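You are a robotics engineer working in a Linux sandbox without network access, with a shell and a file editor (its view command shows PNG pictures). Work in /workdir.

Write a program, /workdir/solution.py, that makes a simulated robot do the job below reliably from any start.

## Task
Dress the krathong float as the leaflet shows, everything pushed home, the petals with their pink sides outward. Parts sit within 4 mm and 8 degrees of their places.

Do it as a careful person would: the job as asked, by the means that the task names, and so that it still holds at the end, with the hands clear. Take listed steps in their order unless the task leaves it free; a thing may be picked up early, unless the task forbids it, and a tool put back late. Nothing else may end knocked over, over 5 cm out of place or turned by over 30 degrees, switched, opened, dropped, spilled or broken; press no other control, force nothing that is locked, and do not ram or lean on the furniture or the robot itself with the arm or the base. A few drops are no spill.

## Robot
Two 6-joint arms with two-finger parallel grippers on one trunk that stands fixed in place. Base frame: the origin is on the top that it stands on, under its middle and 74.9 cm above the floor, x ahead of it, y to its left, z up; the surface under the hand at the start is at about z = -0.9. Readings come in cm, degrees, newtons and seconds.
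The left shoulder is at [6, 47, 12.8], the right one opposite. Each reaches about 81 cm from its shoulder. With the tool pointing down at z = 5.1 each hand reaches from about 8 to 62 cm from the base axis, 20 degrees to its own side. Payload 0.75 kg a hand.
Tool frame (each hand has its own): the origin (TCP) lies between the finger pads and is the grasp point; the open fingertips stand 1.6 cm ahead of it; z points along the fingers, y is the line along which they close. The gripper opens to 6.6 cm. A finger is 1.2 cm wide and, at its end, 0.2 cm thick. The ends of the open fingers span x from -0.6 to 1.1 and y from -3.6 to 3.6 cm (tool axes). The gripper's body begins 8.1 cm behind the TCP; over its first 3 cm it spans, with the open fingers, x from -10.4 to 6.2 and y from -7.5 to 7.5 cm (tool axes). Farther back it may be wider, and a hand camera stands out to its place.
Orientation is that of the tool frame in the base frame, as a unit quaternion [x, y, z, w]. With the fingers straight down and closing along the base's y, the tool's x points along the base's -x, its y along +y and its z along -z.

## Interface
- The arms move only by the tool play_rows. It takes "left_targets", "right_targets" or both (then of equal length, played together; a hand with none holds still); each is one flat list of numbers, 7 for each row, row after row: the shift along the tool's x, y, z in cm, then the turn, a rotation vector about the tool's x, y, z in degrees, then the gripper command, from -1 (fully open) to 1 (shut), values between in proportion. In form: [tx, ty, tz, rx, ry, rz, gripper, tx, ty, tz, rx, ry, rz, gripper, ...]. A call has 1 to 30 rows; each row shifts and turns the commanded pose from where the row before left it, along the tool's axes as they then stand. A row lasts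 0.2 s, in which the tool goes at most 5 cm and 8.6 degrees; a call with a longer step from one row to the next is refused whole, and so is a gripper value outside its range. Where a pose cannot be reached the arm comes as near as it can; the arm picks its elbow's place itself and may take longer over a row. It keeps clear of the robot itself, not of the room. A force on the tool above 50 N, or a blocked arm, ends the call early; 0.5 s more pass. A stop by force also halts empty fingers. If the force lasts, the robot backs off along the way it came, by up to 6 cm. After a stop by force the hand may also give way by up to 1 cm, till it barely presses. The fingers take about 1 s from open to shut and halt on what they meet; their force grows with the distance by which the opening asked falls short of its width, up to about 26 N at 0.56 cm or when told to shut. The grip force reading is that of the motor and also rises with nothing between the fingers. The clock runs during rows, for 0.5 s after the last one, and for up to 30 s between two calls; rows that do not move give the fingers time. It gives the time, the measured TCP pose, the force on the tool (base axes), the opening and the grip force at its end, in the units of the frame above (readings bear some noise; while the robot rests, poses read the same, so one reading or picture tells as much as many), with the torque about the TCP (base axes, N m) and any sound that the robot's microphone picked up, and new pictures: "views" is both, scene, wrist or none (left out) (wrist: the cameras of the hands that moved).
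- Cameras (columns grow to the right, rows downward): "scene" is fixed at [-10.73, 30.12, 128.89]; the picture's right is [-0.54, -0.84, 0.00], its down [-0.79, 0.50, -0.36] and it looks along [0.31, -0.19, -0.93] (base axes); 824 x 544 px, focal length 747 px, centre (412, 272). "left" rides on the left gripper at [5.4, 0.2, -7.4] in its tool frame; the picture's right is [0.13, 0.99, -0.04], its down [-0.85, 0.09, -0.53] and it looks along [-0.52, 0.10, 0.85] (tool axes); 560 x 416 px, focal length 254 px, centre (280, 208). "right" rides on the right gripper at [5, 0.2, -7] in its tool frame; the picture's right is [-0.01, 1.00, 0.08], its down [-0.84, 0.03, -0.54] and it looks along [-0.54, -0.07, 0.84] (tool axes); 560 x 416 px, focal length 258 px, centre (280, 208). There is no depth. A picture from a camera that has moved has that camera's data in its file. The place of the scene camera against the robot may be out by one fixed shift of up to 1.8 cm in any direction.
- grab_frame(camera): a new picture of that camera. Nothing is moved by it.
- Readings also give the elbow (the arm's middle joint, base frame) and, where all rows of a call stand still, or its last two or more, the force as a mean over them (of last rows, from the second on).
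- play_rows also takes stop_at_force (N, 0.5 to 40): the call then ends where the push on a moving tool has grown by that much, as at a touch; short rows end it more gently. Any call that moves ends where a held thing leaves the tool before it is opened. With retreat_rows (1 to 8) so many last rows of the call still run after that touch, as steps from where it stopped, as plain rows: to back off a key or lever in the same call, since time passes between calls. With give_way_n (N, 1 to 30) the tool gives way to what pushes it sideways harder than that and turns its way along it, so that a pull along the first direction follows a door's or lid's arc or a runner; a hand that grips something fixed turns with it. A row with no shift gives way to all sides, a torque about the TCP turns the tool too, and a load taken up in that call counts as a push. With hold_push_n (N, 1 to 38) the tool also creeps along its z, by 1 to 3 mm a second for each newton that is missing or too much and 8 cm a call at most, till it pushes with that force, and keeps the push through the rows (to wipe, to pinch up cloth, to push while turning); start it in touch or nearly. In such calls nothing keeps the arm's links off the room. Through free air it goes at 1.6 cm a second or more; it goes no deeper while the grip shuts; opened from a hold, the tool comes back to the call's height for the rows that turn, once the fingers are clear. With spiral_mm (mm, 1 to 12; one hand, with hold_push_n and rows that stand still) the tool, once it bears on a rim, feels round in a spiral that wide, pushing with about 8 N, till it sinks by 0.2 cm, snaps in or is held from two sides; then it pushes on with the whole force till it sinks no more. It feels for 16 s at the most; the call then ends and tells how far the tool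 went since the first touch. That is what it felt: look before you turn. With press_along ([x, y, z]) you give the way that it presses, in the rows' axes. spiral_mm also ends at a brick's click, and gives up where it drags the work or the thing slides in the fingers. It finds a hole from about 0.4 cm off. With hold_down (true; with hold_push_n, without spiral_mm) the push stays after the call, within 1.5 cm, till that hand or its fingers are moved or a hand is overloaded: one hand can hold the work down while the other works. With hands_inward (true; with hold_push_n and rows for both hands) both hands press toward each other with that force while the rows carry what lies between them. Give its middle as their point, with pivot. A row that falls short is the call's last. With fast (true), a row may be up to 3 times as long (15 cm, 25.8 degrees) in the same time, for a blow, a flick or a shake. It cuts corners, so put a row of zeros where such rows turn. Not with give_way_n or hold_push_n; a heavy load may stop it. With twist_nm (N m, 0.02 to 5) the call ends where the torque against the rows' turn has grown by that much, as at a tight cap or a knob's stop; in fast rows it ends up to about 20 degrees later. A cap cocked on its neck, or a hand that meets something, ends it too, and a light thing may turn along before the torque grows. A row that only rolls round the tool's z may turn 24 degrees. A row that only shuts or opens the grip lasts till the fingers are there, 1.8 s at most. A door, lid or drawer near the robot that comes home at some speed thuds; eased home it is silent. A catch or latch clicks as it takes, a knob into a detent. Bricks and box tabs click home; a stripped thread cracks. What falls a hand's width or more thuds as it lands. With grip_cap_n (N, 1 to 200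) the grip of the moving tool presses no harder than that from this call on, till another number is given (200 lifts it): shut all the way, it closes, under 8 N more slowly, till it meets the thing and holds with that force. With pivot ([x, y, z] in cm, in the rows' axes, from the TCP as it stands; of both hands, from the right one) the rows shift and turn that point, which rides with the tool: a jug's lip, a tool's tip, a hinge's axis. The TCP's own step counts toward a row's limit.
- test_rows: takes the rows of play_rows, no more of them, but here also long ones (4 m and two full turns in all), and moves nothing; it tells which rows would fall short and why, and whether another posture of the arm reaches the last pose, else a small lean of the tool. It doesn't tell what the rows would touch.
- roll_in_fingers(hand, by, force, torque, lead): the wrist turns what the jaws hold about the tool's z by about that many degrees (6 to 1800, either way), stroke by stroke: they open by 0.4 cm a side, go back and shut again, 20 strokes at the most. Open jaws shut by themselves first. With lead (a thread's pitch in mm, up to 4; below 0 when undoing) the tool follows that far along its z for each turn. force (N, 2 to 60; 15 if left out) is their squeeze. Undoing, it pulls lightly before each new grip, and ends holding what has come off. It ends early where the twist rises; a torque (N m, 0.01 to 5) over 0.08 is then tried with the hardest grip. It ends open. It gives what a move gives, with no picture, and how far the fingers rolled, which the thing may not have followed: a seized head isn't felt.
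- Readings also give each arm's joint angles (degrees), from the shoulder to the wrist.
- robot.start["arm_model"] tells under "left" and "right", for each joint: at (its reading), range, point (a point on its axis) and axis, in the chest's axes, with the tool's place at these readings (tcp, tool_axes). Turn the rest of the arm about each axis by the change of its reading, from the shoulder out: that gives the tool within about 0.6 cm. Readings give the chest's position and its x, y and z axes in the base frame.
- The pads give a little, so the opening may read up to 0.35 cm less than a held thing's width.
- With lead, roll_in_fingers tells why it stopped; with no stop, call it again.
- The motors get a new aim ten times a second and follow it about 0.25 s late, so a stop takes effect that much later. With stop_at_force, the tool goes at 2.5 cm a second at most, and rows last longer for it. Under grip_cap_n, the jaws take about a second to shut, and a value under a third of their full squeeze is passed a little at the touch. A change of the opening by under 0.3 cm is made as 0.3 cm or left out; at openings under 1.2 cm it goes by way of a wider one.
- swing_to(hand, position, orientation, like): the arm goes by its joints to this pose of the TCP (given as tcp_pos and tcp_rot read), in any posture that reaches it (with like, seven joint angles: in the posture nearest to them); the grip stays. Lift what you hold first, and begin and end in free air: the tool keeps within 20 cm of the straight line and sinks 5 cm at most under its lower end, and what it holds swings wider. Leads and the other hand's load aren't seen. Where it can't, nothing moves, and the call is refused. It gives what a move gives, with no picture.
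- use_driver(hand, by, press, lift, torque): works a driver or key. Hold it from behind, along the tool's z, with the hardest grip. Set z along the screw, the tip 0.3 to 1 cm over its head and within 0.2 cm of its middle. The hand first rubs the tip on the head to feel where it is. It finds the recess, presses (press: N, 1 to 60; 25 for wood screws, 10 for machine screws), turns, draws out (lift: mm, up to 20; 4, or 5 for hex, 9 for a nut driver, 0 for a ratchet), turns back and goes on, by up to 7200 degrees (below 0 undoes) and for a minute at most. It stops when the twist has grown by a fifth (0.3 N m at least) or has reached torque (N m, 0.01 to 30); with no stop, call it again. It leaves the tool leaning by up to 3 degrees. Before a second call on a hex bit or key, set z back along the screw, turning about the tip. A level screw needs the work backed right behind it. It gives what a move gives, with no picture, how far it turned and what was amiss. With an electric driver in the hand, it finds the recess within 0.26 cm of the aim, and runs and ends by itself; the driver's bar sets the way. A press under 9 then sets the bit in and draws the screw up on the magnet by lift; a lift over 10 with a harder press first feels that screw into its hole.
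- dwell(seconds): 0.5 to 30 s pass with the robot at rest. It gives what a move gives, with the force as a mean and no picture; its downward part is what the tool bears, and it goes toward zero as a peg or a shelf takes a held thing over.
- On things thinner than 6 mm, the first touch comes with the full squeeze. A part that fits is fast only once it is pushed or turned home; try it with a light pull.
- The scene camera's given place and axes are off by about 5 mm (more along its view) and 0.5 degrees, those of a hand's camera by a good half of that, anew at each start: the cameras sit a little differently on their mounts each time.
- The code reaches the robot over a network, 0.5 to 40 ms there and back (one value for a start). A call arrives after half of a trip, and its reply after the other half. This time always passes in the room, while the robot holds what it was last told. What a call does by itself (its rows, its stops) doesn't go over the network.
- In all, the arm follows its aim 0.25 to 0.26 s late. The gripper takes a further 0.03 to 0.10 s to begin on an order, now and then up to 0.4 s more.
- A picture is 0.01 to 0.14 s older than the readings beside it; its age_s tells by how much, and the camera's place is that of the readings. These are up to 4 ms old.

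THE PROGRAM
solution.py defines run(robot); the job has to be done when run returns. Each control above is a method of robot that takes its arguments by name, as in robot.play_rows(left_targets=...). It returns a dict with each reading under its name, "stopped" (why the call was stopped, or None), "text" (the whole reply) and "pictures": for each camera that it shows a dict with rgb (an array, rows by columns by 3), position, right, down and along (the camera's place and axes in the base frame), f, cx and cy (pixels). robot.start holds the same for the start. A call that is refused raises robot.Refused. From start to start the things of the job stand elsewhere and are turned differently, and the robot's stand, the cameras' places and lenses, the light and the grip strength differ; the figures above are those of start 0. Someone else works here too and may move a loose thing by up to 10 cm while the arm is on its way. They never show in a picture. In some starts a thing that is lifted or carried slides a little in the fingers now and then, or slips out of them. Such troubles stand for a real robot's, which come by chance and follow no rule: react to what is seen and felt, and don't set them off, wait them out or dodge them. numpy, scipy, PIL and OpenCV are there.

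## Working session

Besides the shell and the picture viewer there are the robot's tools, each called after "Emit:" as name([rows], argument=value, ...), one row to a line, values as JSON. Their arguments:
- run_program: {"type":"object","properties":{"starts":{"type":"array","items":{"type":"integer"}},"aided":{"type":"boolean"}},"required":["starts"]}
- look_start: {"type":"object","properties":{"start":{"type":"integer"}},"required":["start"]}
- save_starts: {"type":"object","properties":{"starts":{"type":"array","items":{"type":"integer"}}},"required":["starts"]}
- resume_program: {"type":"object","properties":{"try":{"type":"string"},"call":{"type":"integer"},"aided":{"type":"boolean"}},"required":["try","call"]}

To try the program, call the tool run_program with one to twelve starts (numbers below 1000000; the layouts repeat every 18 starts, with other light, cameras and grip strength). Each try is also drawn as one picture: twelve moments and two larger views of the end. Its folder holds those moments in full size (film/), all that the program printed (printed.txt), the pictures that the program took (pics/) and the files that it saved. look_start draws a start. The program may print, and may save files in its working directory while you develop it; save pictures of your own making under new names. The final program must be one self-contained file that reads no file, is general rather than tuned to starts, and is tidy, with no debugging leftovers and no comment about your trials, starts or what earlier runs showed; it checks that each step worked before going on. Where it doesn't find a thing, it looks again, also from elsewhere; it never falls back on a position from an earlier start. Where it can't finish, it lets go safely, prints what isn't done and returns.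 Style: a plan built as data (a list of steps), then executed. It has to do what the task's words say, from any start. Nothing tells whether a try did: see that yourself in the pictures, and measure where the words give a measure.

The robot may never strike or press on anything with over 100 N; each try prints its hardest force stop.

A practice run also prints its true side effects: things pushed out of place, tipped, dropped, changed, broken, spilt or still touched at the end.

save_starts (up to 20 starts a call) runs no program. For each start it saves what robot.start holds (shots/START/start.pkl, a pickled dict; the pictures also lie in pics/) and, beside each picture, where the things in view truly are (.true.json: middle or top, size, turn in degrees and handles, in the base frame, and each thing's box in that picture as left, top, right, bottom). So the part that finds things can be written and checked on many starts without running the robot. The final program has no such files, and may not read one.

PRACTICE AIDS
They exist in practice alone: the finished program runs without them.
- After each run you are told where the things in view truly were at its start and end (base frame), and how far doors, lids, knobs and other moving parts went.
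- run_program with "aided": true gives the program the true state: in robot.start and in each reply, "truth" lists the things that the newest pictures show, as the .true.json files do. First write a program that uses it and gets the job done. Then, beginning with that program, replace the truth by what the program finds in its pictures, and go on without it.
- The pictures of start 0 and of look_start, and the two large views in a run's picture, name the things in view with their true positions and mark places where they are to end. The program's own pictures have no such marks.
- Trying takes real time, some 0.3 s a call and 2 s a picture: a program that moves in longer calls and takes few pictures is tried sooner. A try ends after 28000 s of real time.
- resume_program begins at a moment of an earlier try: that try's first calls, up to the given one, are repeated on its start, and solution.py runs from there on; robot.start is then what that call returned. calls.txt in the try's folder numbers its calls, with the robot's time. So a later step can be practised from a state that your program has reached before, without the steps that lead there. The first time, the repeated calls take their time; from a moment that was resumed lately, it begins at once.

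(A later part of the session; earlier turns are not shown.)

View /workdir/v/a.jpg

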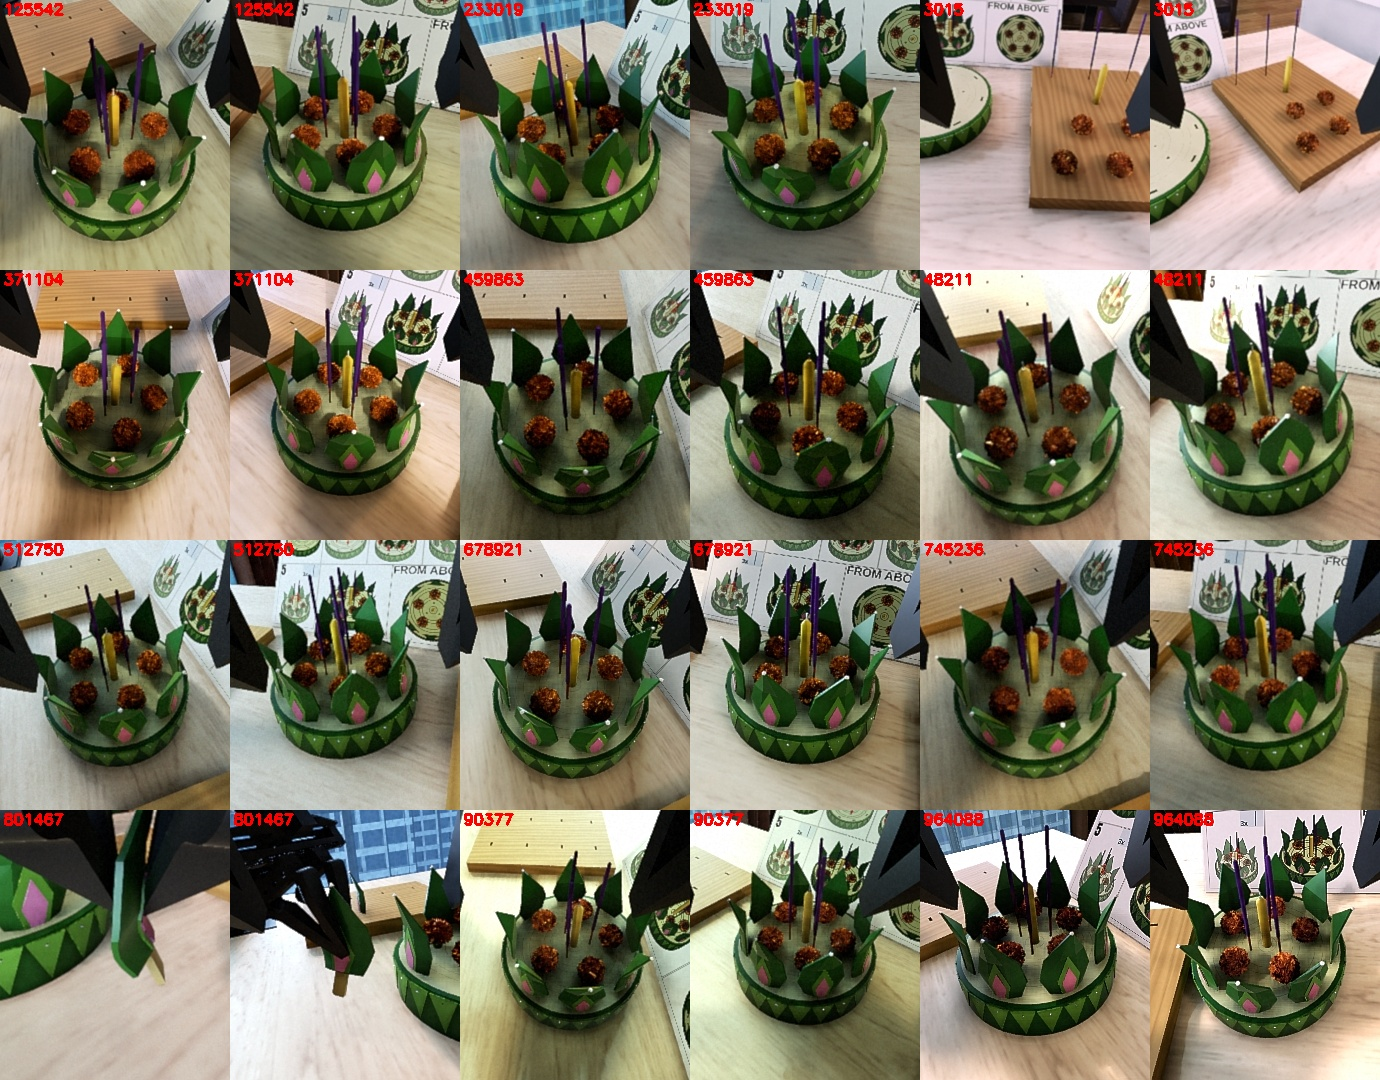

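```bash
cd /workdir && cat src/60_job.py
```

```text
# ---------------------------------------------------------------- the job

# Views as turn from the arm's own heading, lean and roll in degrees, and distance.
HIGH_VIEWS = [(0, 15, 0, 22), (0, 25, 80, 21), (0, 22, 145, 21), (30, 30, 60, 21), (-30, 30, 0, 21),
              (-25, 25, -80, 22), (0, 22, -145, 21), (25, 15, -60, 24)]
LOW_VIEWS = [(-60, 35, 0, 19), (-30, 20, 0, 23), (-20, 45, 0, 19), (0, 30, 0, 16), (20, 45, 0, 19),
             (30, 20, 0, 23), (60, 35, 0, 19)]
WIDE_VIEWS = [(-40, 22, 0, 40), (-10, 15, 0, 35), (35, 18, 0, 37), (70, 22, 0, 40)]
FLOAT_VIEWS = [[(-25, 12, 0, 36), (25, 25, 0, 36)], [(-15, 32, 0, 33), (40, 18, 0, 34)],
               [(-45, 25, 0, 34), (10, 18, 0, 31)]]
# Small moves that may bring a hidden hole into view, as rise, shift and tilt in degrees; the smallest come first.
PEEKS = sorted(itertools.product((0.5, 2.5, 5, 8), np.vstack([ring(way, 12 if way else 1) for way in range(6)]),
                                 (0, 8, 16, 24)), key=lambda peek: peek[0] / 2 + np.linalg.norm(peek[1]) + peek[2] / 3)
RESTS = [(22, 26, 28, -50), (28, 42, 28, -10)]  # where the left hand waits, with its heading in degrees
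IN_HAND = np.array([0.3, 0.12, 0.3, 0.025, 0.08, 0.025])  # how far a part may sit off, along and round the tool's axes


class Job:
    """Carries out steps, each of which checks its own result."""

    def __init__(self, robot):
        self.arms = [Arm(robot, hand) for hand in HANDS]
        for arm, partner in zip(self.arms, self.arms[::-1]):
            arm.partner = partner
        self.homes = {arm: arm.tool for arm in self.arms}
        self.room, self.leaflet, self.stations = None, None, {}
        self.sightings, self.calibrated = [], False
        self.failures = []  # the tool poses of grasps that went wrong
        self.close_ups = []  # pictures in which a part was not as expected
        self.knacks = {key: Knack() for key in itertools.product(self.arms, ORDER)}
        self.float_views = itertools.cycle(FLOAT_VIEWS)
        self.side_view = None  # the other hand's picture of the held part, with the holding tool's pose then

    def execute(self, plan):
        for step in plan:
            trace("STEP", step.action)  #D
            try:
                getattr(self, step.action)(*step.args)
            except Trouble:
                self.failures += [grasp.part.pose @ grasp.tool for grasp in step.args if isinstance(grasp, Grasp)]
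                raise

    def count(self):
        return len(self.room.seated()) if self.room else 0

    def preparation(self):
        """The steps that find out how things stand, at the start or after a trouble."""
        if not self.calibrated:
            actions = ["wake", "find_float", "learn_arms", "survey", "choose_stations", "refine_arms"]
        elif any(arm.kind for arm in self.arms):
            actions = ["wake", "inspect_float", "choose_stations"]
        else:
            actions = ["wake", "inspect_float", "survey", "choose_stations"]
        return [Step(action) for action in actions]

    def dressing(self):
        """The steps that dress the float; where it stands too tight for them, it is first drawn into the open."""
        try:
            return Planner(self.room, self.arms, self.failures).plan()
        except Trouble:
            self.execute([Step("draw_float", (min(ring(4.5, 16), key=self.room.crowding),))] + self.preparation())
            return Planner(self.room, self.arms, self.failures).plan()

    # ------------------------------------------------------------ getting about

    def wake(self):
        for arm in self.arms:
            arm.resume()
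            if arm.kind and not arm.feels(arm.kind):
                trace("LOST", arm.kind.name, arm.tool[:3, 3], arm.width)  #D
                arm.kind = arm.hold = None

    def move(self, arm, goal, elbow_room=0.0):
        """Whether the tool got to a pose by a clear way; it stays where that is too near the other arm."""
        q, space = arm.chain.inverse(goal, margin=4 * DEG), Space(self.room, arm)
        if q is None:
            raise Trouble("the %s hand can't reach its goal" % arm.hand)
        legs = space.way(q) if space.room_to_partner(q) > elbow_room else None
        for leg in legs or []:
            arm.follow(leg)
        return legs is not None

    def travel(self, arm, goal, elbow_room=5.0):
        """Take the tool to a pose, sending the other hand as far off as it takes."""
        for rests, need in [((), elbow_room), (RESTS, 5.0), (RESTS[1:], 0.0)]:
            if rests:
                self.park(arm.partner, rests)
            if self.move(arm, goal, need):
                return
        raise Trouble("the %s hand has no clear way" % arm.hand)

    def retire(self, arm, rests):
        poses = [pose((x, y * arm.side, z), tool_axes(turn * DEG * arm.side, 18 * DEG)) for x, y, z, turn in rests]
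        return any(gap(arm.tool, T)[0] < 2 for T in poses) or any(self.move(arm, T) for T in poses)

    def park(self, arm, rests=RESTS):
        """Take a hand to its own side; where the other one hems it in, that one goes first."""
        if not self.retire(arm, rests) and not (self.retire(arm.partner, RESTS) and self.retire(arm, rests)):
            raise Trouble("the %s hand has no clear way" % arm.hand)

    def roomy(self, arm, T, need=2.0):
        q = arm.chain.inverse(T)
        return q is not None and overhang(q) < 13.5 and Space(self.room, arm).room_to_things(q) > need

    def look_at(self, arm, target, views):
        """Pictures of a target from these views, or from the nearest ones that the arm can take."""
        arm.fingers(Arm.OPEN)
        self.park(arm.partner)
        for turn, lean, roll, distance in views:
            heading = arm.chain.heading(target) + arm.side * turn * DEG
            for factor, more in itertools.product((1, 1.15, 0.85, 1.3), (0, 10, -10, 20)):
                T = arm.view(target, heading, (lean + more) * DEG, roll * DEG, distance * factor)
                if self.roomy(arm, T):
                    self.travel(arm, T)
                    yield arm.look()
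                    break
            else:  #D
                trace("no view", arm.hand, turn, lean, roll, distance)  #D

    # ------------------------------------------------------------ getting to know the room

    def find_float(self):
        """Find the float roughly, and take the room round it as filled till it has been seen."""
        level, glances = FLOAT_HEIGHT - 0.6, [(0, 0), (30, 4), (45, 0), (0, -6), (30, -10), (-25, 2)]
        for (turn, shift), arm in itertools.product(glances, self.arms):
            view = pose((shift, 0, 0)) @ self.homes[arm] @ flat_pose(0, 0, 0, arm.side * turn * DEG)
            if self.room:
                self.travel(arm, view)
            else:
                arm.partner.go(self.homes[arm.partner])
                arm.go(view)
            shot = arm.look()
            pixels, holes = match_holes(shot, level, 0.96, 1.0)
            trace("find", arm.hand, holes)  #D
            if len(holes) >= 10:
                self.room = Room(fit_flat(HOLES[holes] * 0.96, shot.on_level(pixels, level)), 0.96)
                return
        raise Trouble("the float is not to be seen")

    def sight(self, shot, within):
        """Keep where a picture shows the holes; gives the float's pose by them, which must be as expected."""
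        room = self.room
        pixels, holes = match_holes(shot, room.top[2, 3], room.scale, 0.8)
        trace("sight", shot.arm.hand, len(holes))  #D
        if len(holes) < 9:
            pixels, holes = holes_nearby(shot, room)
            if len(holes) < 4 or not self.stations:
                return room.top
        self.sightings.append((shot, pixels, holes))
        top = fit_flat(HOLES[holes] * room.scale, shot.on_level(pixels, room.top[2, 3]))
        if gap(top, room.top)[0] > within:
            raise Trouble("the float has been moved")
        return top

    def fit_arms(self):
        """Fit the arms' errors to the sightings; gives the float's pose and size."""
        before = [arm.errors for arm in self.arms]
        if all(sum(shot.arm is arm for shot, _, _ in self.sightings) >= 4 for arm in self.arms):
            top, scale, misses = calibrate(self.arms, self.sightings, self.room.top, self.room.scale)
            trace("cal", top[:3, 3], yaw_of(top) / DEG, scale * 100, misses.max(), len(misses), [round(np.abs(a.errors / ERROR_SPREAD).max(), 1) for a in self.arms])  #D
            if np.sum(misses > 0.7) < 2 and all(np.abs(arm.errors / ERROR_SPREAD).max() < 7 for arm in self.arms):
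                return top, scale
        for arm, errors in zip(self.arms, before):
            arm.assume(errors)
        raise Trouble("the float's holes don't fit together from view to view")

    def learn_arms(self):
        """Measure the arms' errors, and the float's place and size, on its holes."""
        self.sightings, self.leaflet, self.stations = [], None, {}
        first, second = self.arms
        for arm, views in [(first, HIGH_VIEWS[:5]), (second, HIGH_VIEWS), (first, HIGH_VIEWS[5:])]:
            for shot in self.look_at(arm, self.room.top[:3, 3], views):
                self.room.top = self.sight(shot, 12.0)
        self.room = Room(*self.fit_arms())

    def refine_arms(self):
        """Measure the arms again in postures like those that they will work in."""
        for arm in self.arms:
            for T in (self.stations[arm.partner][2], self.stations[arm][1], self.stations[arm][0]):
                self.travel(arm, T)
                self.sight(arm.look(), 2.0)
            for shot in self.look_at(arm, self.room.top[:3, 3], LOW_VIEWS):
                self.sight(shot, 2.0)
            self.park(arm)
        self.room.correct(*self.fit_arms())
        self.calibrated = True

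    def inspect_float(self):
        """See where the float stands now, and what sits in it."""
        room = self.room
        arm = min(self.arms, key=lambda arm: (arm.kind is not None, gap(arm.tool, room.top)[0]))
        shots = list(self.look_at(arm, room.top[:3, 3], next(self.float_views)))
        top = locate_float(shots, room)
        if gap(top, room.top)[0] > 1.5:
            self.stations = {}
        room.move_float(top)
        room.parts = [part for part in room.parts if part.hole is None] + seated_parts(shots, room)
        for part in room.seated().values():
            part.proud |= sits_proud(shots, room, part)

    def survey(self):
        """Find the leaflet, the racks and the parts that stand in them."""
        room, shots, self.close_ups = self.room, self.close_ups, []
        for turn, shift in [(0, (0, 0)), (-15, (10, -2)), (15, (-3, -8))]:
            for arm in self.arms:
                centre = np.array([self.homes[arm][0, 3] + shift[0], (27 + shift[1]) * arm.side, room.top[2, 3]])
                shots += self.look_at(arm, centre, [(first + turn, *rest) for first, *rest in WIDE_VIEWS])
                self.leaflet = self.leaflet or find_leaflet(shots + [shot for shot, _, _ in self.sightings], room)
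                room.fixtures["ahead"] = self.leaflet or room.fixtures["ahead"]
            racks, standing = find_racks(shots, room), []
            for name in ("petal", "marigold", "candle", "incense") if racks else ():
                standing += standing_parts(shots, room, racks.values(), room.kinds[name], standing)
            if len(standing) + len(room.seated()) == len(HOLES):
                room.parts = [*room.seated().values(), *standing]
                room.fixtures.update(racks)
                return
        raise Trouble("not all parts are to be seen")

    def choose_stations(self):
        self.stations = self.stations or {arm: self.station(arm) for arm in self.arms}

    def station(self, holder):
        """A free spot near the float: the poses in which one hand shows short and long parts and the other looks."""
        room, watcher, choices = self.room, holder.partner, []
        showing, watching = Space(room, holder, loaded=False), Space(room, watcher, loaded=False)
        for away, aside, lift in itertools.product((15, 13, 17, 9, 5), (0, 3, -3, 6, -6), (0, 3, 10)):
            spot = np.array([room.top[0, 3] - away, room.top[1, 3] + aside, room.table + 4 + lift])
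            low = pose(spot + UP * 5, tool_axes(holder.chain.heading(spot) + holder.side * 25 * DEG, 32 * DEG))
            shown = [holder.chain.inverse(T) for T in (low, raised(low, 7))]
            if any(q is None for q in shown) or (away < 12 and lift < 10):
                continue
            free = min(distances(room.walls(), spot[None])[0], cdist([spot + UP * 4], showing.points).min() - 3,
                       *map(showing.room_to_things, shown))
            for turn, lean, distance in [(10, 40, 24), (0, 42, 24), (0, 46, 26), (-10, 46, 28)]:
                heading = watcher.chain.heading(spot) + watcher.side * turn * DEG
                watch = watcher.view(spot + UP * 3.5, heading, lean * DEG, 0, distance)
                q = watcher.chain.inverse(watch)
                if q is not None:
                    apart = min(room_between(Space.body(watcher, q), Space.body(holder, p)) for p in shown)
                    folded = max(-q[1] / DEG - 26, 0)  # an arm that is folded far back reads less truly
                    drawback = abs(away - 15) + abs(aside) + 2 * lift + distance - turn / 5 + folded ** 2 / 2
                    choices.append((min(3, free, apart, watching.room_to_things(q)) - 0.03 * drawback,
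                                    (low, raised(low, 7), watch)))
        if not choices:
            raise Trouble("there is no spot where the hands can meet")
        trace("station", holder.hand, max(c[0] for c in choices), max(choices, key=lambda c: c[0])[1][0][:3, 3])  #D
        return max(choices, key=lambda choice: choice[0])[1]

    # ------------------------------------------------------------ handling parts

    def lay_fingers(self, spot, width, force):
        """Press the fingertips of a free hand on a spot, leaning no more than it takes; gives that arm."""
        arms = sorted((arm for arm in self.arms if not arm.kind), key=lambda arm: arm.chain.stretch(pose(spot)))
        for arm in arms:
            arm.fingers(width)
        for lean, arm, turn, roll in itertools.product((12, 25, 35), arms, (0, 40, -40, 80, -80, 120, -120),
                                                       (0, 60, -60, 120, -120)):
            touch = pose(spot, tool_axes(arm.chain.heading(spot) + turn * DEG, lean * DEG, roll * DEG)) @ pose(-TIPS)
            if all(self.roomy(arm, raised(touch, height), 0.4) for height in (1, 4)):
                self.travel(arm, raised(touch, 4))
                arm.lower(touch, TIPS)
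                arm.press(touch, TIPS, 1.0, force)
                trace("laid", arm.hand, lean, turn, roll, arm.offset(touch, TIPS), arm.force)  #D
                return arm
        raise Trouble("the fingertips have no room")

    def draw_float(self, shift):
        """Slide the float by its middle along a shift, as far as the soft arm follows."""
        arm = self.lay_fingers(self.room.top[:3, 3], 3.0, 3)
        arm.go(pose(shift) @ arm.tool, 0.3, hold_push_n=4)
        arm.resume()
        arm.draw(TIPS, 3)

    def press_home(self, part):
        """Press a part that sits too high down by its top."""
        arm = self.lay_fingers(apply(part.pose, UP * (part.kind.length - 0.4)), 0, 4)
        arm.ease(TIPS)
        arm.draw(TIPS, 3)
        part.proud = False

    def sight_part(self, arm, part, spread):
        """A standing part's pose as the hand's camera has it now; None where it isn't there, or not that way round."""
        room, T, shot = self.room, part.pose, arm.look()
        if part.hole is not None:
            T = register(shot, room)[0] @ inv(room.top) @ T
        fits = [fit_pose([(shot, np.eye(4))], part.kind.solids, T @ flat_pose(0, 0, 0, turn), np.array(spread),
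                         floor=room.floor(part), blinds=room.blinds(but=part), runs=2)
                for turn in ((0,) if part.kind.round else (0, np.pi))]
        scores = [mean_match(matches) for _, matches in fits]
        trace("part", part.kind.name, part.hole, (inv(T) @ fits[0][0])[:3, 3], rotvec((inv(T) @ fits[0][0])[:3, :3]) / DEG, np.array(scores))  #D
        keep("part", [shot], part.kind.solids, fits[0][0], room.floor(part))  #D
        if scores[0] > max(0.24 if part.hole is None and part.kind.round else 0.28, scores[-1] - 0.08):
            return fits[0][0]
        self.close_ups = [shot]
        return None

    def pick(self, grasp):
        arm, part, kind = grasp.arm, grasp.part, grasp.part.kind
        arm.fingers(kind.opening + (0.6 if part.hole is None else 0))
        self.travel(arm, backed(part.pose @ grasp.tool, BACK))
        slack = 0.45 if part.hole is None else 0.2
        found = self.sight_part(arm, part, [slack, slack, 0.05, 0.01, 0.01, 1e-4 if kind.round else 0.02])
        if found is None:
            raise Trouble("the %s is not where it was" % kind.name)
        if part.hole is None:
            self.room.move_rack(part, found)
        goal = found @ grasp.tool
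        arm.go(raised(goal, 1.0))
        arm.lower(goal, PAD)
        if np.hypot(*arm.offset(goal, PAD)[:2]) > 0.1:
            arm.creep(goal, PAD, 0)
        hold = inv(arm.tool) @ found
        hold[1, 3] -= (hold @ grasp.tool)[1, 3]
        arm.fingers(0, kind.force)
        trace("grip", arm.width)  #D
        self.room.parts.remove(part)
        arm.kind, arm.hold = kind, hold
        if arm.feels(kind):
            arm.draw(hold[:3, 3], self.room.depth + 0.8)
            if arm.push > -Arm.BURDEN:
                return
            arm.lower(goal, PAD)
        self.let_go(arm, part)
        raise Trouble("the %s did not come out freely" % kind.name)

    def let_go(self, arm, part):
        arm.kind = arm.hold = None
        self.room.parts.append(part)
        arm.fingers(part.kind.opening)
        arm.go(backed(arm.tool, BACK))

    def gauge(self, arm):
        """Measure with both hands' cameras how the part sits in the fingers."""
        low, high, watch = self.stations[arm]
        shown = between(low, high, np.clip((np.linalg.norm(arm.hold[:3, 3]) - 6) / 6, 0, 1))
        self.travel(arm, shown, 5.0 if gap(arm.partner.tool, watch)[0] > 1.5 else 0.0)
        if gap(arm.partner.tool, watch)[0] > 1.5 and not self.move(arm.partner, watch):
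            self.stations = {}
            self.park(arm)
            raise Trouble("the %s hand has no clear way" % arm.partner.hand)
        arm.partner.fingers(Arm.OPEN)
        own = arm.look()
        self.side_view = arm.partner.look(), own.tool
        views = [(own, own.tool), self.side_view]
        fits = {width: fit_pose(views, arm.kind.solids, arm.hold, IN_HAND * width, about=pose(PAD), runs=2)
                for width in (1, 2.5, 5)}
        best = max(fits, key=lambda width: mean_match(fits[width][1]) - 0.01 * width)
        hold, matches = fit_pose(views, arm.kind.solids, fits[best][0], IN_HAND, about=np.eye(4), runs=3)
        trace("gauge", arm.kind.name, hold[:3, 3], hold[:3, 3] - arm.hold[:3, 3], rotvec(hold[:3, :3] @ arm.hold[:3, :3].T) / DEG, np.array([mean_match([m]) for m in matches]), arm.width, best)  #D
        keep("gauge", [own, self.side_view[0]], arm.kind.solids, own.tool @ hold)  #D
        if mean_match(matches[:1]) < 0.22 or mean_match(matches[1:]) < 0.3:
            raise Trouble("the %s is not in the fingers as it should be" % arm.kind.name)
        arm.hold = hold

    def over_hole(self, grasp, top):
        """The tool pose that has the held part upright on the mouth of its hole."""
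        room, hold = self.room, grasp.arm.hold
        mouth = top @ inv(room.top) @ room.mouth(grasp.part.hole)
        spin = yaw_of(grasp.tool) - yaw_of(inv(hold)) if grasp.part.kind.round else 0.0
        return mouth @ flat_pose(0, 0, 0, spin) @ inv(hold)

    def aim(self, grasp):
        """Hover over the hole and see exactly where it is; gives the tool pose for the part's tip on it."""
        arm, room = grasp.arm, self.room
        goal = self.over_hole(grasp, room.top)
        self.travel(arm, raised(goal, HOVER + 2))
        arm.go(raised(goal, HOVER))
        shot = arm.look()
        hold, matches = fit_pose([(shot, shot.tool), self.side_view], arm.kind.solids, arm.hold, IN_HAND,
                                 about=np.eye(4), runs=2)
        trace("hover", hold[:3, 3] - arm.hold[:3, 3], np.array([mean_match([m]) for m in matches]), arm.width)  #D
        keep("hover", [shot], arm.kind.solids, shot.tool @ hold)  #D
        if mean_match(matches[:1]) < 0.25 or gap(hold, arm.hold)[0] > 0.2:
            return None
        arm.hold = between(arm.hold, hold, 0.5)
        return self.over_hole(grasp, self.sight_hole(shot, grasp.part.hole))

    def sight_hole(self, shot, hole, may_peek=True):
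        """The float's pose as the hovering hand sees it; the hand steps aside for that where no hole shows."""
        arm, room = shot.arm, self.room
        held = [(solid, shot.tool @ arm.hold) for solid in arm.kind.solids]
        top, found = register(shot, room)
        if len(found) < 4 and not float_in_place(shot, room, held):
            raise Trouble("the float is not where it was")
        room.move_float(flat_pose(*top[:2, 3], room.top[2, 3], yaw_of(top)))
        path = may_peek and hole not in found and len(found) < 2 and self.way_to_peek(shot, hole, held)
        if path:
            arm.follow(path, 1.2)
            top = self.sight_hole(arm.look(), hole, False)
            arm.follow(path[-2::-1], 1.2)
            arm.go(raised(shot.tool, 1.0))
            arm.go(shot.tool)
        return top

    def way_to_peek(self, shot, hole, held):
        """A short clear way from the place of a picture to one that shows the hole, or None."""
        arm, room = shot.arm, self.room
        space, rim = Space(room, arm), apply(room.mouth(hole), ring(0.7, 8))
        need = min(0.7, 0.8 * space.rooms(arm.q).min())
        for rise, shift, tilt in PEEKS:
            T = pose(shift) @ raised(shot.tool, rise) @ pose(PAD, rot([0, tilt * DEG, 0])) @ pose(-PAD)
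            back = shot.tool @ inv(T)
            if shot.sees(apply(back, rim), held + [(solid, back @ P) for solid, P in room.blinds()]).all():
                up = arm.chain.line(arm.q, raised(shot.tool, rise))
                across = up and arm.chain.line(up[-1], T)
                if across and space.clear(up + across, need):
                    trace("peek", rise, shift, tilt)  #D
                    return up + across
        return None

    def insert(self, grasp):
        """Set the held part into its hole and push it home, measuring it anew after each miss."""
        arm, knack = grasp.arm, self.knacks[grasp.arm, grasp.part.kind.name]
        for _ in range(8):
            goal = self.aim(grasp)
            if goal is not None:
                trace("shift", knack.SHIFTS[knack.best])  #D
                goal, tip = knack.correct(goal), arm.hold[:3, 3]
                home = self.push_home(arm, goal, tip)
                depth = -arm.offset(goal, tip)[2]
                trace("SUNK" if home else "MISS", arm.kind.name, grasp.part.hole, _, depth)  #D
                knack.learn(home, depth)
                arm.ease(tip)
                if home:
                    return
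                arm.draw(tip, depth + 0.8)
                if depth > 1.3:
                    raise Trouble("the %s gave way" % arm.kind.name)
            self.gauge(arm)
        raise Trouble("the %s won't go home" % arm.kind.name)

    def push_home(self, arm, goal, tip):
        """Whether the tip goes freely into the hole, not giving way in the fingers, and is then felt on its bottom."""
        kind, depth = arm.kind, self.room.depth
        arm.line_up(goal, tip)
        if arm.press(goal, tip, 0.65, kind.touch) < 0.5 or not self.sits_firm(arm):
            return False
        goal = pose(arm.offset(goal, tip) * [1, 1, 0]) @ goal
        arm.press(goal, tip, depth - 0.4, kind.push)
        force = np.clip(arm.push + kind.touch, kind.touch, kind.push)
        return abs(arm.press(goal, tip, depth + 0.6, force) - depth) < 0.5

    def sits_firm(self, arm):
        """Whether the hand's camera shows the held part as it was measured."""
        shot, spread = arm.look(), np.array([0.15, 0.1, 0.2, 0.08, 0.1, 0.04])
        hold, matches = fit_pose([(shot, shot.tool)], arm.kind.solids, arm.hold, spread, about=pose(PAD),
                                 floor=self.room.top[2, 3], blinds=self.room.blinds(), runs=2)
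        trace("entered", (inv(arm.hold) @ hold)[:3, 3], np.array([gap(hold, arm.hold)[1] / DEG, mean_match(matches), len(matches[0])]))  #D
        keep("entered", [shot], arm.kind.solids, shot.tool @ hold)  #D
        return mean_match(matches) > 0.25 and np.linalg.norm((inv(arm.hold) @ hold)[:3, 3] / arm.kind.leeway) < 1

    def release(self, grasp):
        """Let go of the part, and see that it stays."""
        arm, part = grasp.arm, grasp.part
        part.pose = self.room.seat(part.hole)
        self.let_go(arm, part)
        if self.sight_part(arm, part, [0.05, 0.05, 0.3, 0.03, 0.03, 1e-4 if part.kind.round else 0.04]) is None:
            raise Trouble("the %s did not stay in its hole" % part.kind.name)

    def check_dressing(self):
        if self.count() < len(HOLES):
            raise Trouble("a part has left the float")
        if any(part.proud for part in self.room.parts):
            raise Trouble("a part sits too high")

    def carry_aside(self, arm):
        if arm.kind:
            self.travel(arm, self.station(arm)[1])

    def put_down(self, arm):
        """Lower what a hand still holds till it touches, and let go there."""
        if arm.kind:
            points = np.vstack([apply(arm.tool @ arm.hold, arm.kind.skin), hand_corners(arm.tool, Arm.OPEN)])
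            arm.lower(raised(arm.tool, self.room.table + 0.3 - points[:, 2].min()), PAD)
            arm.kind = arm.hold = None
        arm.fingers(Arm.OPEN)


def run(robot):
    job, troubles = Job(robot), []
    setbacks = (Trouble, robot.Refused, ValueError, RuntimeError)  # the last two come from fits that break down
    expose(job)  #D
    ending = [Step("inspect_float"), Step("check_dressing")] + [Step("park", (arm,)) for arm in job.arms]
    while len(troubles) < 20 and sum(count == job.count() for count, _ in troubles) < 4:
        try:
            job.execute(job.preparation())
            job.execute(job.dressing() + ending)
            print("The krathong is dressed.")
            return
        except setbacks as trouble:
            trace("TROUBLE", trouble if isinstance(trouble, Trouble) else traceback.format_exc())  #D
            troubles.append((job.count(), trouble))
    retreat = [Step(action, (arm,)) for action in ("carry_aside", "put_down", "park") for arm in job.arms]
    for step in [Step("wake")] + retreat if job.room else []:
        try:
            job.execute([step])
        except setbacks as trouble:
            print("Could not %s: %s." % (step.action.replace("_", " "), trouble))
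    lacking = [name for hole, name in enumerate(HOLE_KINDS) if not job.room or hole not in job.room.seated()]
    print("Not done, since %s. The float lacks: %s." % (troubles[-1][1], ", ".join(lacking) or "nothing"))
```

```bash
cd /workdir && cat src/55_plan.py; cat runs/033_start801467/trace.txt | cut -c1-200 | awk 'NR>=1' | grep -n "" | sed -n '1,10p'; wc -l runs/033_start801467/trace.txt
```

```text
# ---------------------------------------------------------------- planning

HOVER, BACK = 2.5, 7.0  # how far over a hole a part waits, and how far behind a grip the hand looks at it


@dataclass
class Step:
    action: str  # a method of Job
    args: tuple = ()


@dataclass(eq=False)
class Grasp:
    """One way for a hand to hold a part where it stands, or is to stand."""
    arm: Arm
    part: Part
    tool: np.ndarray  # in the part's frame
    drawback: float
    rooms: dict  # the room that other parts leave the hand
    hiders: set  # the parts that hide its foot from the hand's camera

    def cost(self, present):
        room = min((room for part, room in self.rooms.items() if part in present), default=np.inf)
        return self.drawback + tightness(room) + 1.5 * bool(self.hiders & present)


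class Knack:
    """Learns from hits and misses how far one hand's aim is off, in the plane of its pads and across it."""

    SHIFTS = np.array(list(itertools.product(np.linspace(-0.35, 0.35, 15), repeat=2)))
    USUAL = (1 + np.sum((SHIFTS / [0.24, 0.17]) ** 2, axis=1)) ** -3
    CATCH = 0.92 * np.exp(-(cdist(SHIFTS, SHIFTS) / 0.14) ** 2)  # the chance of a hit, by shift and error

    def __init__(self):
        self.odds = self.USUAL

    @property
    def best(self):
        return np.argmax(self.CATCH @ self.odds)

    def correct(self, goal):
        along = unit(goal[:3, 0] * [1, 1, 0])
        return pose(self.SHIFTS[self.best] @ [along, np.cross(along, UP)]) @ goal

    def learn(self, hit, depth):
        """A tip that meets the float early or late is off along the cameras' view, which tells the way to aim."""
        odds = self.odds * (self.CATCH[self.best] if hit else 1 - self.CATCH[self.best])
        if depth < 0.35:
            odds *= np.exp(-((self.SHIFTS[:, 0] + depth + 0.03) / 0.2) ** 2) + 0.05
        self.odds = odds / odds.sum() + (0.6 if hit else 0.03) * self.USUAL / self.USUAL.sum()


class Planner:
    """Works out which hand takes which part to which hole, how, and in what order."""

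    def __init__(self, room, arms, failures=()):
        self.room, self.arms, self.failures = room, arms, failures
        self.held = {Part(arm.kind, arm.tool @ arm.hold): arm for arm in arms if arm.kind}
        self.places = room.parts + [Part(room.kinds[name], room.seat(hole), hole)
                                    for hole, name in enumerate(HOLE_KINDS) if hole not in room.seated()]
        self.points = np.vstack([place.skin for place in self.places])
        self.firsts = np.cumsum([0] + [len(place.kind.skin) for place in self.places[:-1]])
        self.grasps = lru_cache(None)(self.grasps)

    def plan(self):
        steps = [Step("press_home", (part,)) for part in self.room.parts if part.proud]
        present = frozenset([*self.room.parts, *self.held])
        for name in ORDER:
            present, moves = self.stage(self.room.kinds[name], present)
            for take, put in moves:
                steps += [] if take.part in self.held else [Step("pick", (take,))]
                steps += [Step("gauge", (put.arm,)), Step("insert", (put,)), Step("release", (put,))]
        return steps

    def stage(self, kind, present):
        """The easiest moves that fill a kind's holes; a part may rest in one hole on its way to the other hand."""
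        seats = frozenset(place for place in self.places if place.kind is kind and place.hole is not None)
        queue, seen, count = [(0.0, 0, present, [])], set(), itertools.count(1)
        while queue:
            cost, _, present, moves = heapq.heappop(queue)
            if seats <= present:
                trace("stage", kind.name, cost, [(t.arm.hand[0], t.part.hole, p.part.hole, round(p.tool[2, 3], 1), round(np.arccos(-p.tool[2, 2]) / DEG)) for t, p in moves])  #D
                return present, moves
            if seats & present in seen:
                continue
            seen.add(seats & present)
            sources = [place for place in [*self.held, *self.places] if place in present and place.kind is kind]
            for source in sources[:1] if sources and sources[0] in self.held else sources:
                rest = present - {source}
                takes = self.cheapest(source, rest)
                for seat in sorted(seats - present, key=lambda place: place.hole):
                    puts = self.cheapest(seat, rest)
                    pairs = [(takes[key][0] + put_cost, takes[key][1], put)
                             for key, (put_cost, put) in puts.items() if key in takes]
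                    if pairs:
                        more, take, put = min(pairs, key=lambda pair: pair[0])
                        heapq.heappush(queue, (cost + more + 1, next(count), rest | {seat}, moves + [(take, put)]))
        raise Trouble("there is no way to set every %s" % kind.name)

    def cheapest(self, place, present):
        """For each hand and grip, the cost of the best grasp at a place, and that grasp."""
        best = {}
        for key, grasp in self.grasps(place):
            cost = grasp.cost(present)
            if cost < best.get(key, (np.inf,))[0]:
                best[key] = cost, grasp
        return best

    def grasps(self, place):
        if place in self.held:
            arm = self.held[place]
            return [((arm, "as held"), Grasp(arm, place, inv(arm.hold), 0.0, {}, set()))]
        found = []
        for arm in self.arms:
            grips = dict(enumerate(place.kind.grips))
            if arm.kind is place.kind:
                grips["as held"] = inv(arm.hold), 0.0
            for key, (grip, drawback) in grips.items():
                facing = arm.chain.heading(place.pose[:3, 3]) - yaw_of(place.pose @ grip) + np.pi
                for spin in facing + np.arange(-100, 101, 20) * DEG if place.kind.round else [0.0]:
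                    grasp = self.grasp(arm, place, flat_pose(0, 0, 0, spin) @ grip, drawback, key == "as held")
                    found += [((arm, key), grasp)] if grasp else []
        return found

    def grasp(self, arm, place, tool, drawback, no_choice):
        """A grasp with the room that it has on the way in and out, or None where it can't be made."""
        kind, chain, T = place.kind, arm.chain, place.pose @ tool
        stops = [(backed(T, way), kind.opening) for way in (0, 1.5, 3, 5, BACK)]
        stops += [(raised(T, way), kind.thickness) for way in (2, 4.5, 7.5)]
        q = chain.inverse(T)
        if q is None or any(chain.inverse(stops[i][0]) is None for i in (4, 7)):
            return None
        room = min(room_to_walls(*stop, self.room.walls()) for stop in stops) + 0.5 * no_choice
        if room < 0.3:
            return None
        rooms = np.minimum.reduceat(np.min([room_to_points(*stop, self.points) for stop in stops], axis=0), self.firsts)
        foot = apply(place.pose, ring(0.3, 4) + UP * self.room.depth)
        camera = raised(T, self.room.depth + HOVER) @ arm.lens
        eye, (_, down, ahead) = camera[:3, 3], apply(inv(camera), foot.mean(0))
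        out_of_view = abs(down) / ahead - arm.field + 0.09
        drawback += (1 + 5 * out_of_view) * (place.hole is not None and out_of_view > 0)
        drawback += sum(np.less(gap(T, failure), (1.0, 0.3)).all() for failure in self.failures)
        hiders = {other for other in self.places if other is not place and gap(other.pose, place.pose)[0] < 13
                  and any(solid.hit(apply(inv(other.pose), eye), apply(inv(other.pose), foot)).min() < 1
                          for solid in other.kind.solids[:2])}
        return Grasp(arm, place, tool, drawback + strain(chain, q) + tightness(room),
                     {other: room for other, room in zip(self.places, rooms) if other is not place and room < 2.5},
                     hiders)
1:0 0 STEP wake
2:2 1 STEP find_float
3:5 3 find left [ 0  1  2  3  4  9 10 11 14 15]
4:5 3 STEP learn_arms
5:9 14 sight left 16
6:11 19 sight left 16
7:13 23 sight left 15
8:15 29 sight left 15
9:17 33 sight left 15
10:20 45 sight right 17
1678 runs/033_start801467/trace.txt
```

```bash
cd /workdir; grep -n "stage\|TROUBLE\|SUNK\|STEP pick" runs/033_start801467/trace.txt | cut -c1-330; cat dev/kk.py; cat dev/s8.py
```

```text
69:108 285 stage marigold 11.56 [('r', None, 10, 4.4, 35), ('r', None, 11, 4.4, 25), ('r', None, 13, 4.4, 25), ('r', None, 12, 4.4, 25), ('r', None, 9, 4.4, 25)]
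70:108 285 stage petal 22.8 [('l', None, 5, 5.1, 35), ('l', None, 2, 5.1, 35), ('l', None, 3, 5.1, 35), ('l', None, 6, 7.4, 27), ('l', None, 4, 7.4, 19), ('r', 6, 8, 7.4, 19), ('l', None, 7, 5.1, 35), ('l', None, 6, 7.4, 27), ('l', None, 1, 7.4, 36)]
71:108 285 stage candle 1.81 [('r', None, 0, 8.5, 20)]
72:108 285 stage incense 9.62 [('r', None, 15, 11.6, 25), ('r', None, 14, 11.6, 25), ('r', None, 16, 11.6, 15)]
73:108 285 STEP pick
104:146 348 SUNK marigold 10 0 1.89
111:152 355 STEP pick
153:206 425 SUNK marigold 11 0 1.9
160:212 431 STEP pick
190:248 481 SUNK marigold 13 0 1.5
195:252 486 STEP pick
225:286 527 SUNK marigold 12 0 1.86
231:291 533 STEP pick
291:367 626 SUNK marigold 9 2 1.87
297:372 632 STEP pick
355:451 741 SUNK petal 5 1 1.78
361:456 747 STEP pick
543:702 1052 TROUBLE the petal won't go home
565:710 1074 stage marigold 0.0 []
566:710 1074 stage petal 20.37 [('l', None, 3, 4.9, 33), ('l', None, 2, 7.4, 19), ('l', None, 7, 5.1, 35), ('r', 7, 8, 7.4, 27), ('l', None, 7, 5.1, 35), ('l', None, 6, 7.4, 27), ('l', None, 4, 7.4, 19), ('l', None, 1, 7.4, 36)]
567:710 1074 stage candle 1.86 [('r', None, 0, 8.5, 20)]
568:710 1074 stage incense 9.78 [('r', None, 15, 11.6, 25), ('r', None, 14, 11.6, 25), ('r', None, 16, 11.6, 15)]
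639:814 1218 SUNK petal 3 5 1.8
646:820 1224 STEP pick
690:874 1288 SUNK petal 2 0 1.83
695:878 1294 STEP pick
744:938 1369 SUNK petal 7 0 1.75
752:945 1376 STEP pick
791:995 1444 SUNK petal 8 0 1.81
798:1001 1450 STEP pick
1011:1290 1872 TROUBLE the petal won't go home
1033:1298 1890 stage marigold 0.0 []
1034:1298 1890 stage petal 11.64 [('l', None, 7, 4.8, 39), ('l', None, 6, 7.4, 27), ('l', None, 4, 7.4, 19), ('l', None, 1, 7.4, 36)]
1035:1298 1890 stage candle 1.89 [('r', None, 0, 8.5, 20)]
1036:1298 1890 stage incense 9.89 [('r', None, 15, 11.6, 25), ('r', None, 14, 11.6, 25), ('r', None, 16, 11.6, 15)]
1212:1534 2252 TROUBLE the petal won't go home
1234:1543 2273 stage marigold 0.0 []
1235:1543 2273 stage petal 12.72 [('l', None, 7, 4.8, 39), ('l', None, 6, 7.4, 27), ('l', None, 4, 7.4, 19), ('l', None, 1, 7.4, 36)]
1236:1543 2273 stage candle 1.89 [('r', None, 0, 8.5, 20)]
1237:1543 2273 stage incense 9.89 [('r', None, 15, 11.6, 25), ('r', None, 14, 11.6, 25), ('r', None, 16, 11.6, 15)]
1425:1790 2642 TROUBLE the petal won't go home
1447:1799 2665 stage marigold 0.0 []
1448:1799 2665 stage petal 13.65 [('l', None, 7, 4.8, 38), ('l', None, 6, 7.4, 27), ('l', None, 4, 7.4, 19), ('l', None, 1, 7.4, 36)]
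1449:1799 2665 stage candle 1.89 [('r', None, 0, 8.5, 20)]
1450:1799 2665 stage incense 9.89 [('r', None, 15, 11.6, 25), ('r', None, 14, 11.6, 25), ('r', None, 16, 11.6, 15)]
1648:2055 3038 TROUBLE the petal won't go home
"""python dev/kk.py RUNDIR:n,n ..."""
exec(open('/workdir/dev/off.py').read())
N=dict(orange='marigold',green='petal',yellow='candle',purple='incense'); ims=[]
for spec in sys.argv[1:]:
    name,ns=spec.split(':'); lg=Log(name); ns=list(map(int,ns.split(',')))
    for t,shots,tint,T,floor in lg.ex['kept']:
        if any(n in ns for n,h in shots):
          for n,h in shots: ims.append(draw(lg.shot(n,h),Kind(N[tint],lg.L[n]['state']['s']).solids,T,size=330,pad=30,floor=floor,txt=f'{name[-3:]} {n} {t} {h}'))
mont(ims,5)
import re,glob,sys,numpy as np
for f in sorted(sum([glob.glob(f'/workdir/runs/{r}_start*/trace.txt') for r in sys.argv[1:]],[])):
    seq=[]; out=[]
    for l in open(f):
        w=l.split()
        if len(w)<3: continue
        if w[2]=='shift': s=(np.array(re.findall(r'\[([^\]]*)\]',l)[0].split(),float)*100).round().astype(int)
        if w[2] in('SUNK','MISS'):
            seq.append('%d,%d:%s'%(*s,round(float(w[6])*100) if w[2]=='MISS' else 'OK%d'%(round(float(w[6])*100))))
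            if w[2]=='SUNK':
                if len(seq)>1: out.append(w[3][0]+w[4]+' '+' '.join(seq))
                seq=[]
    if out: print(f.split('/')[-2][9:],' | '.join(out))
```

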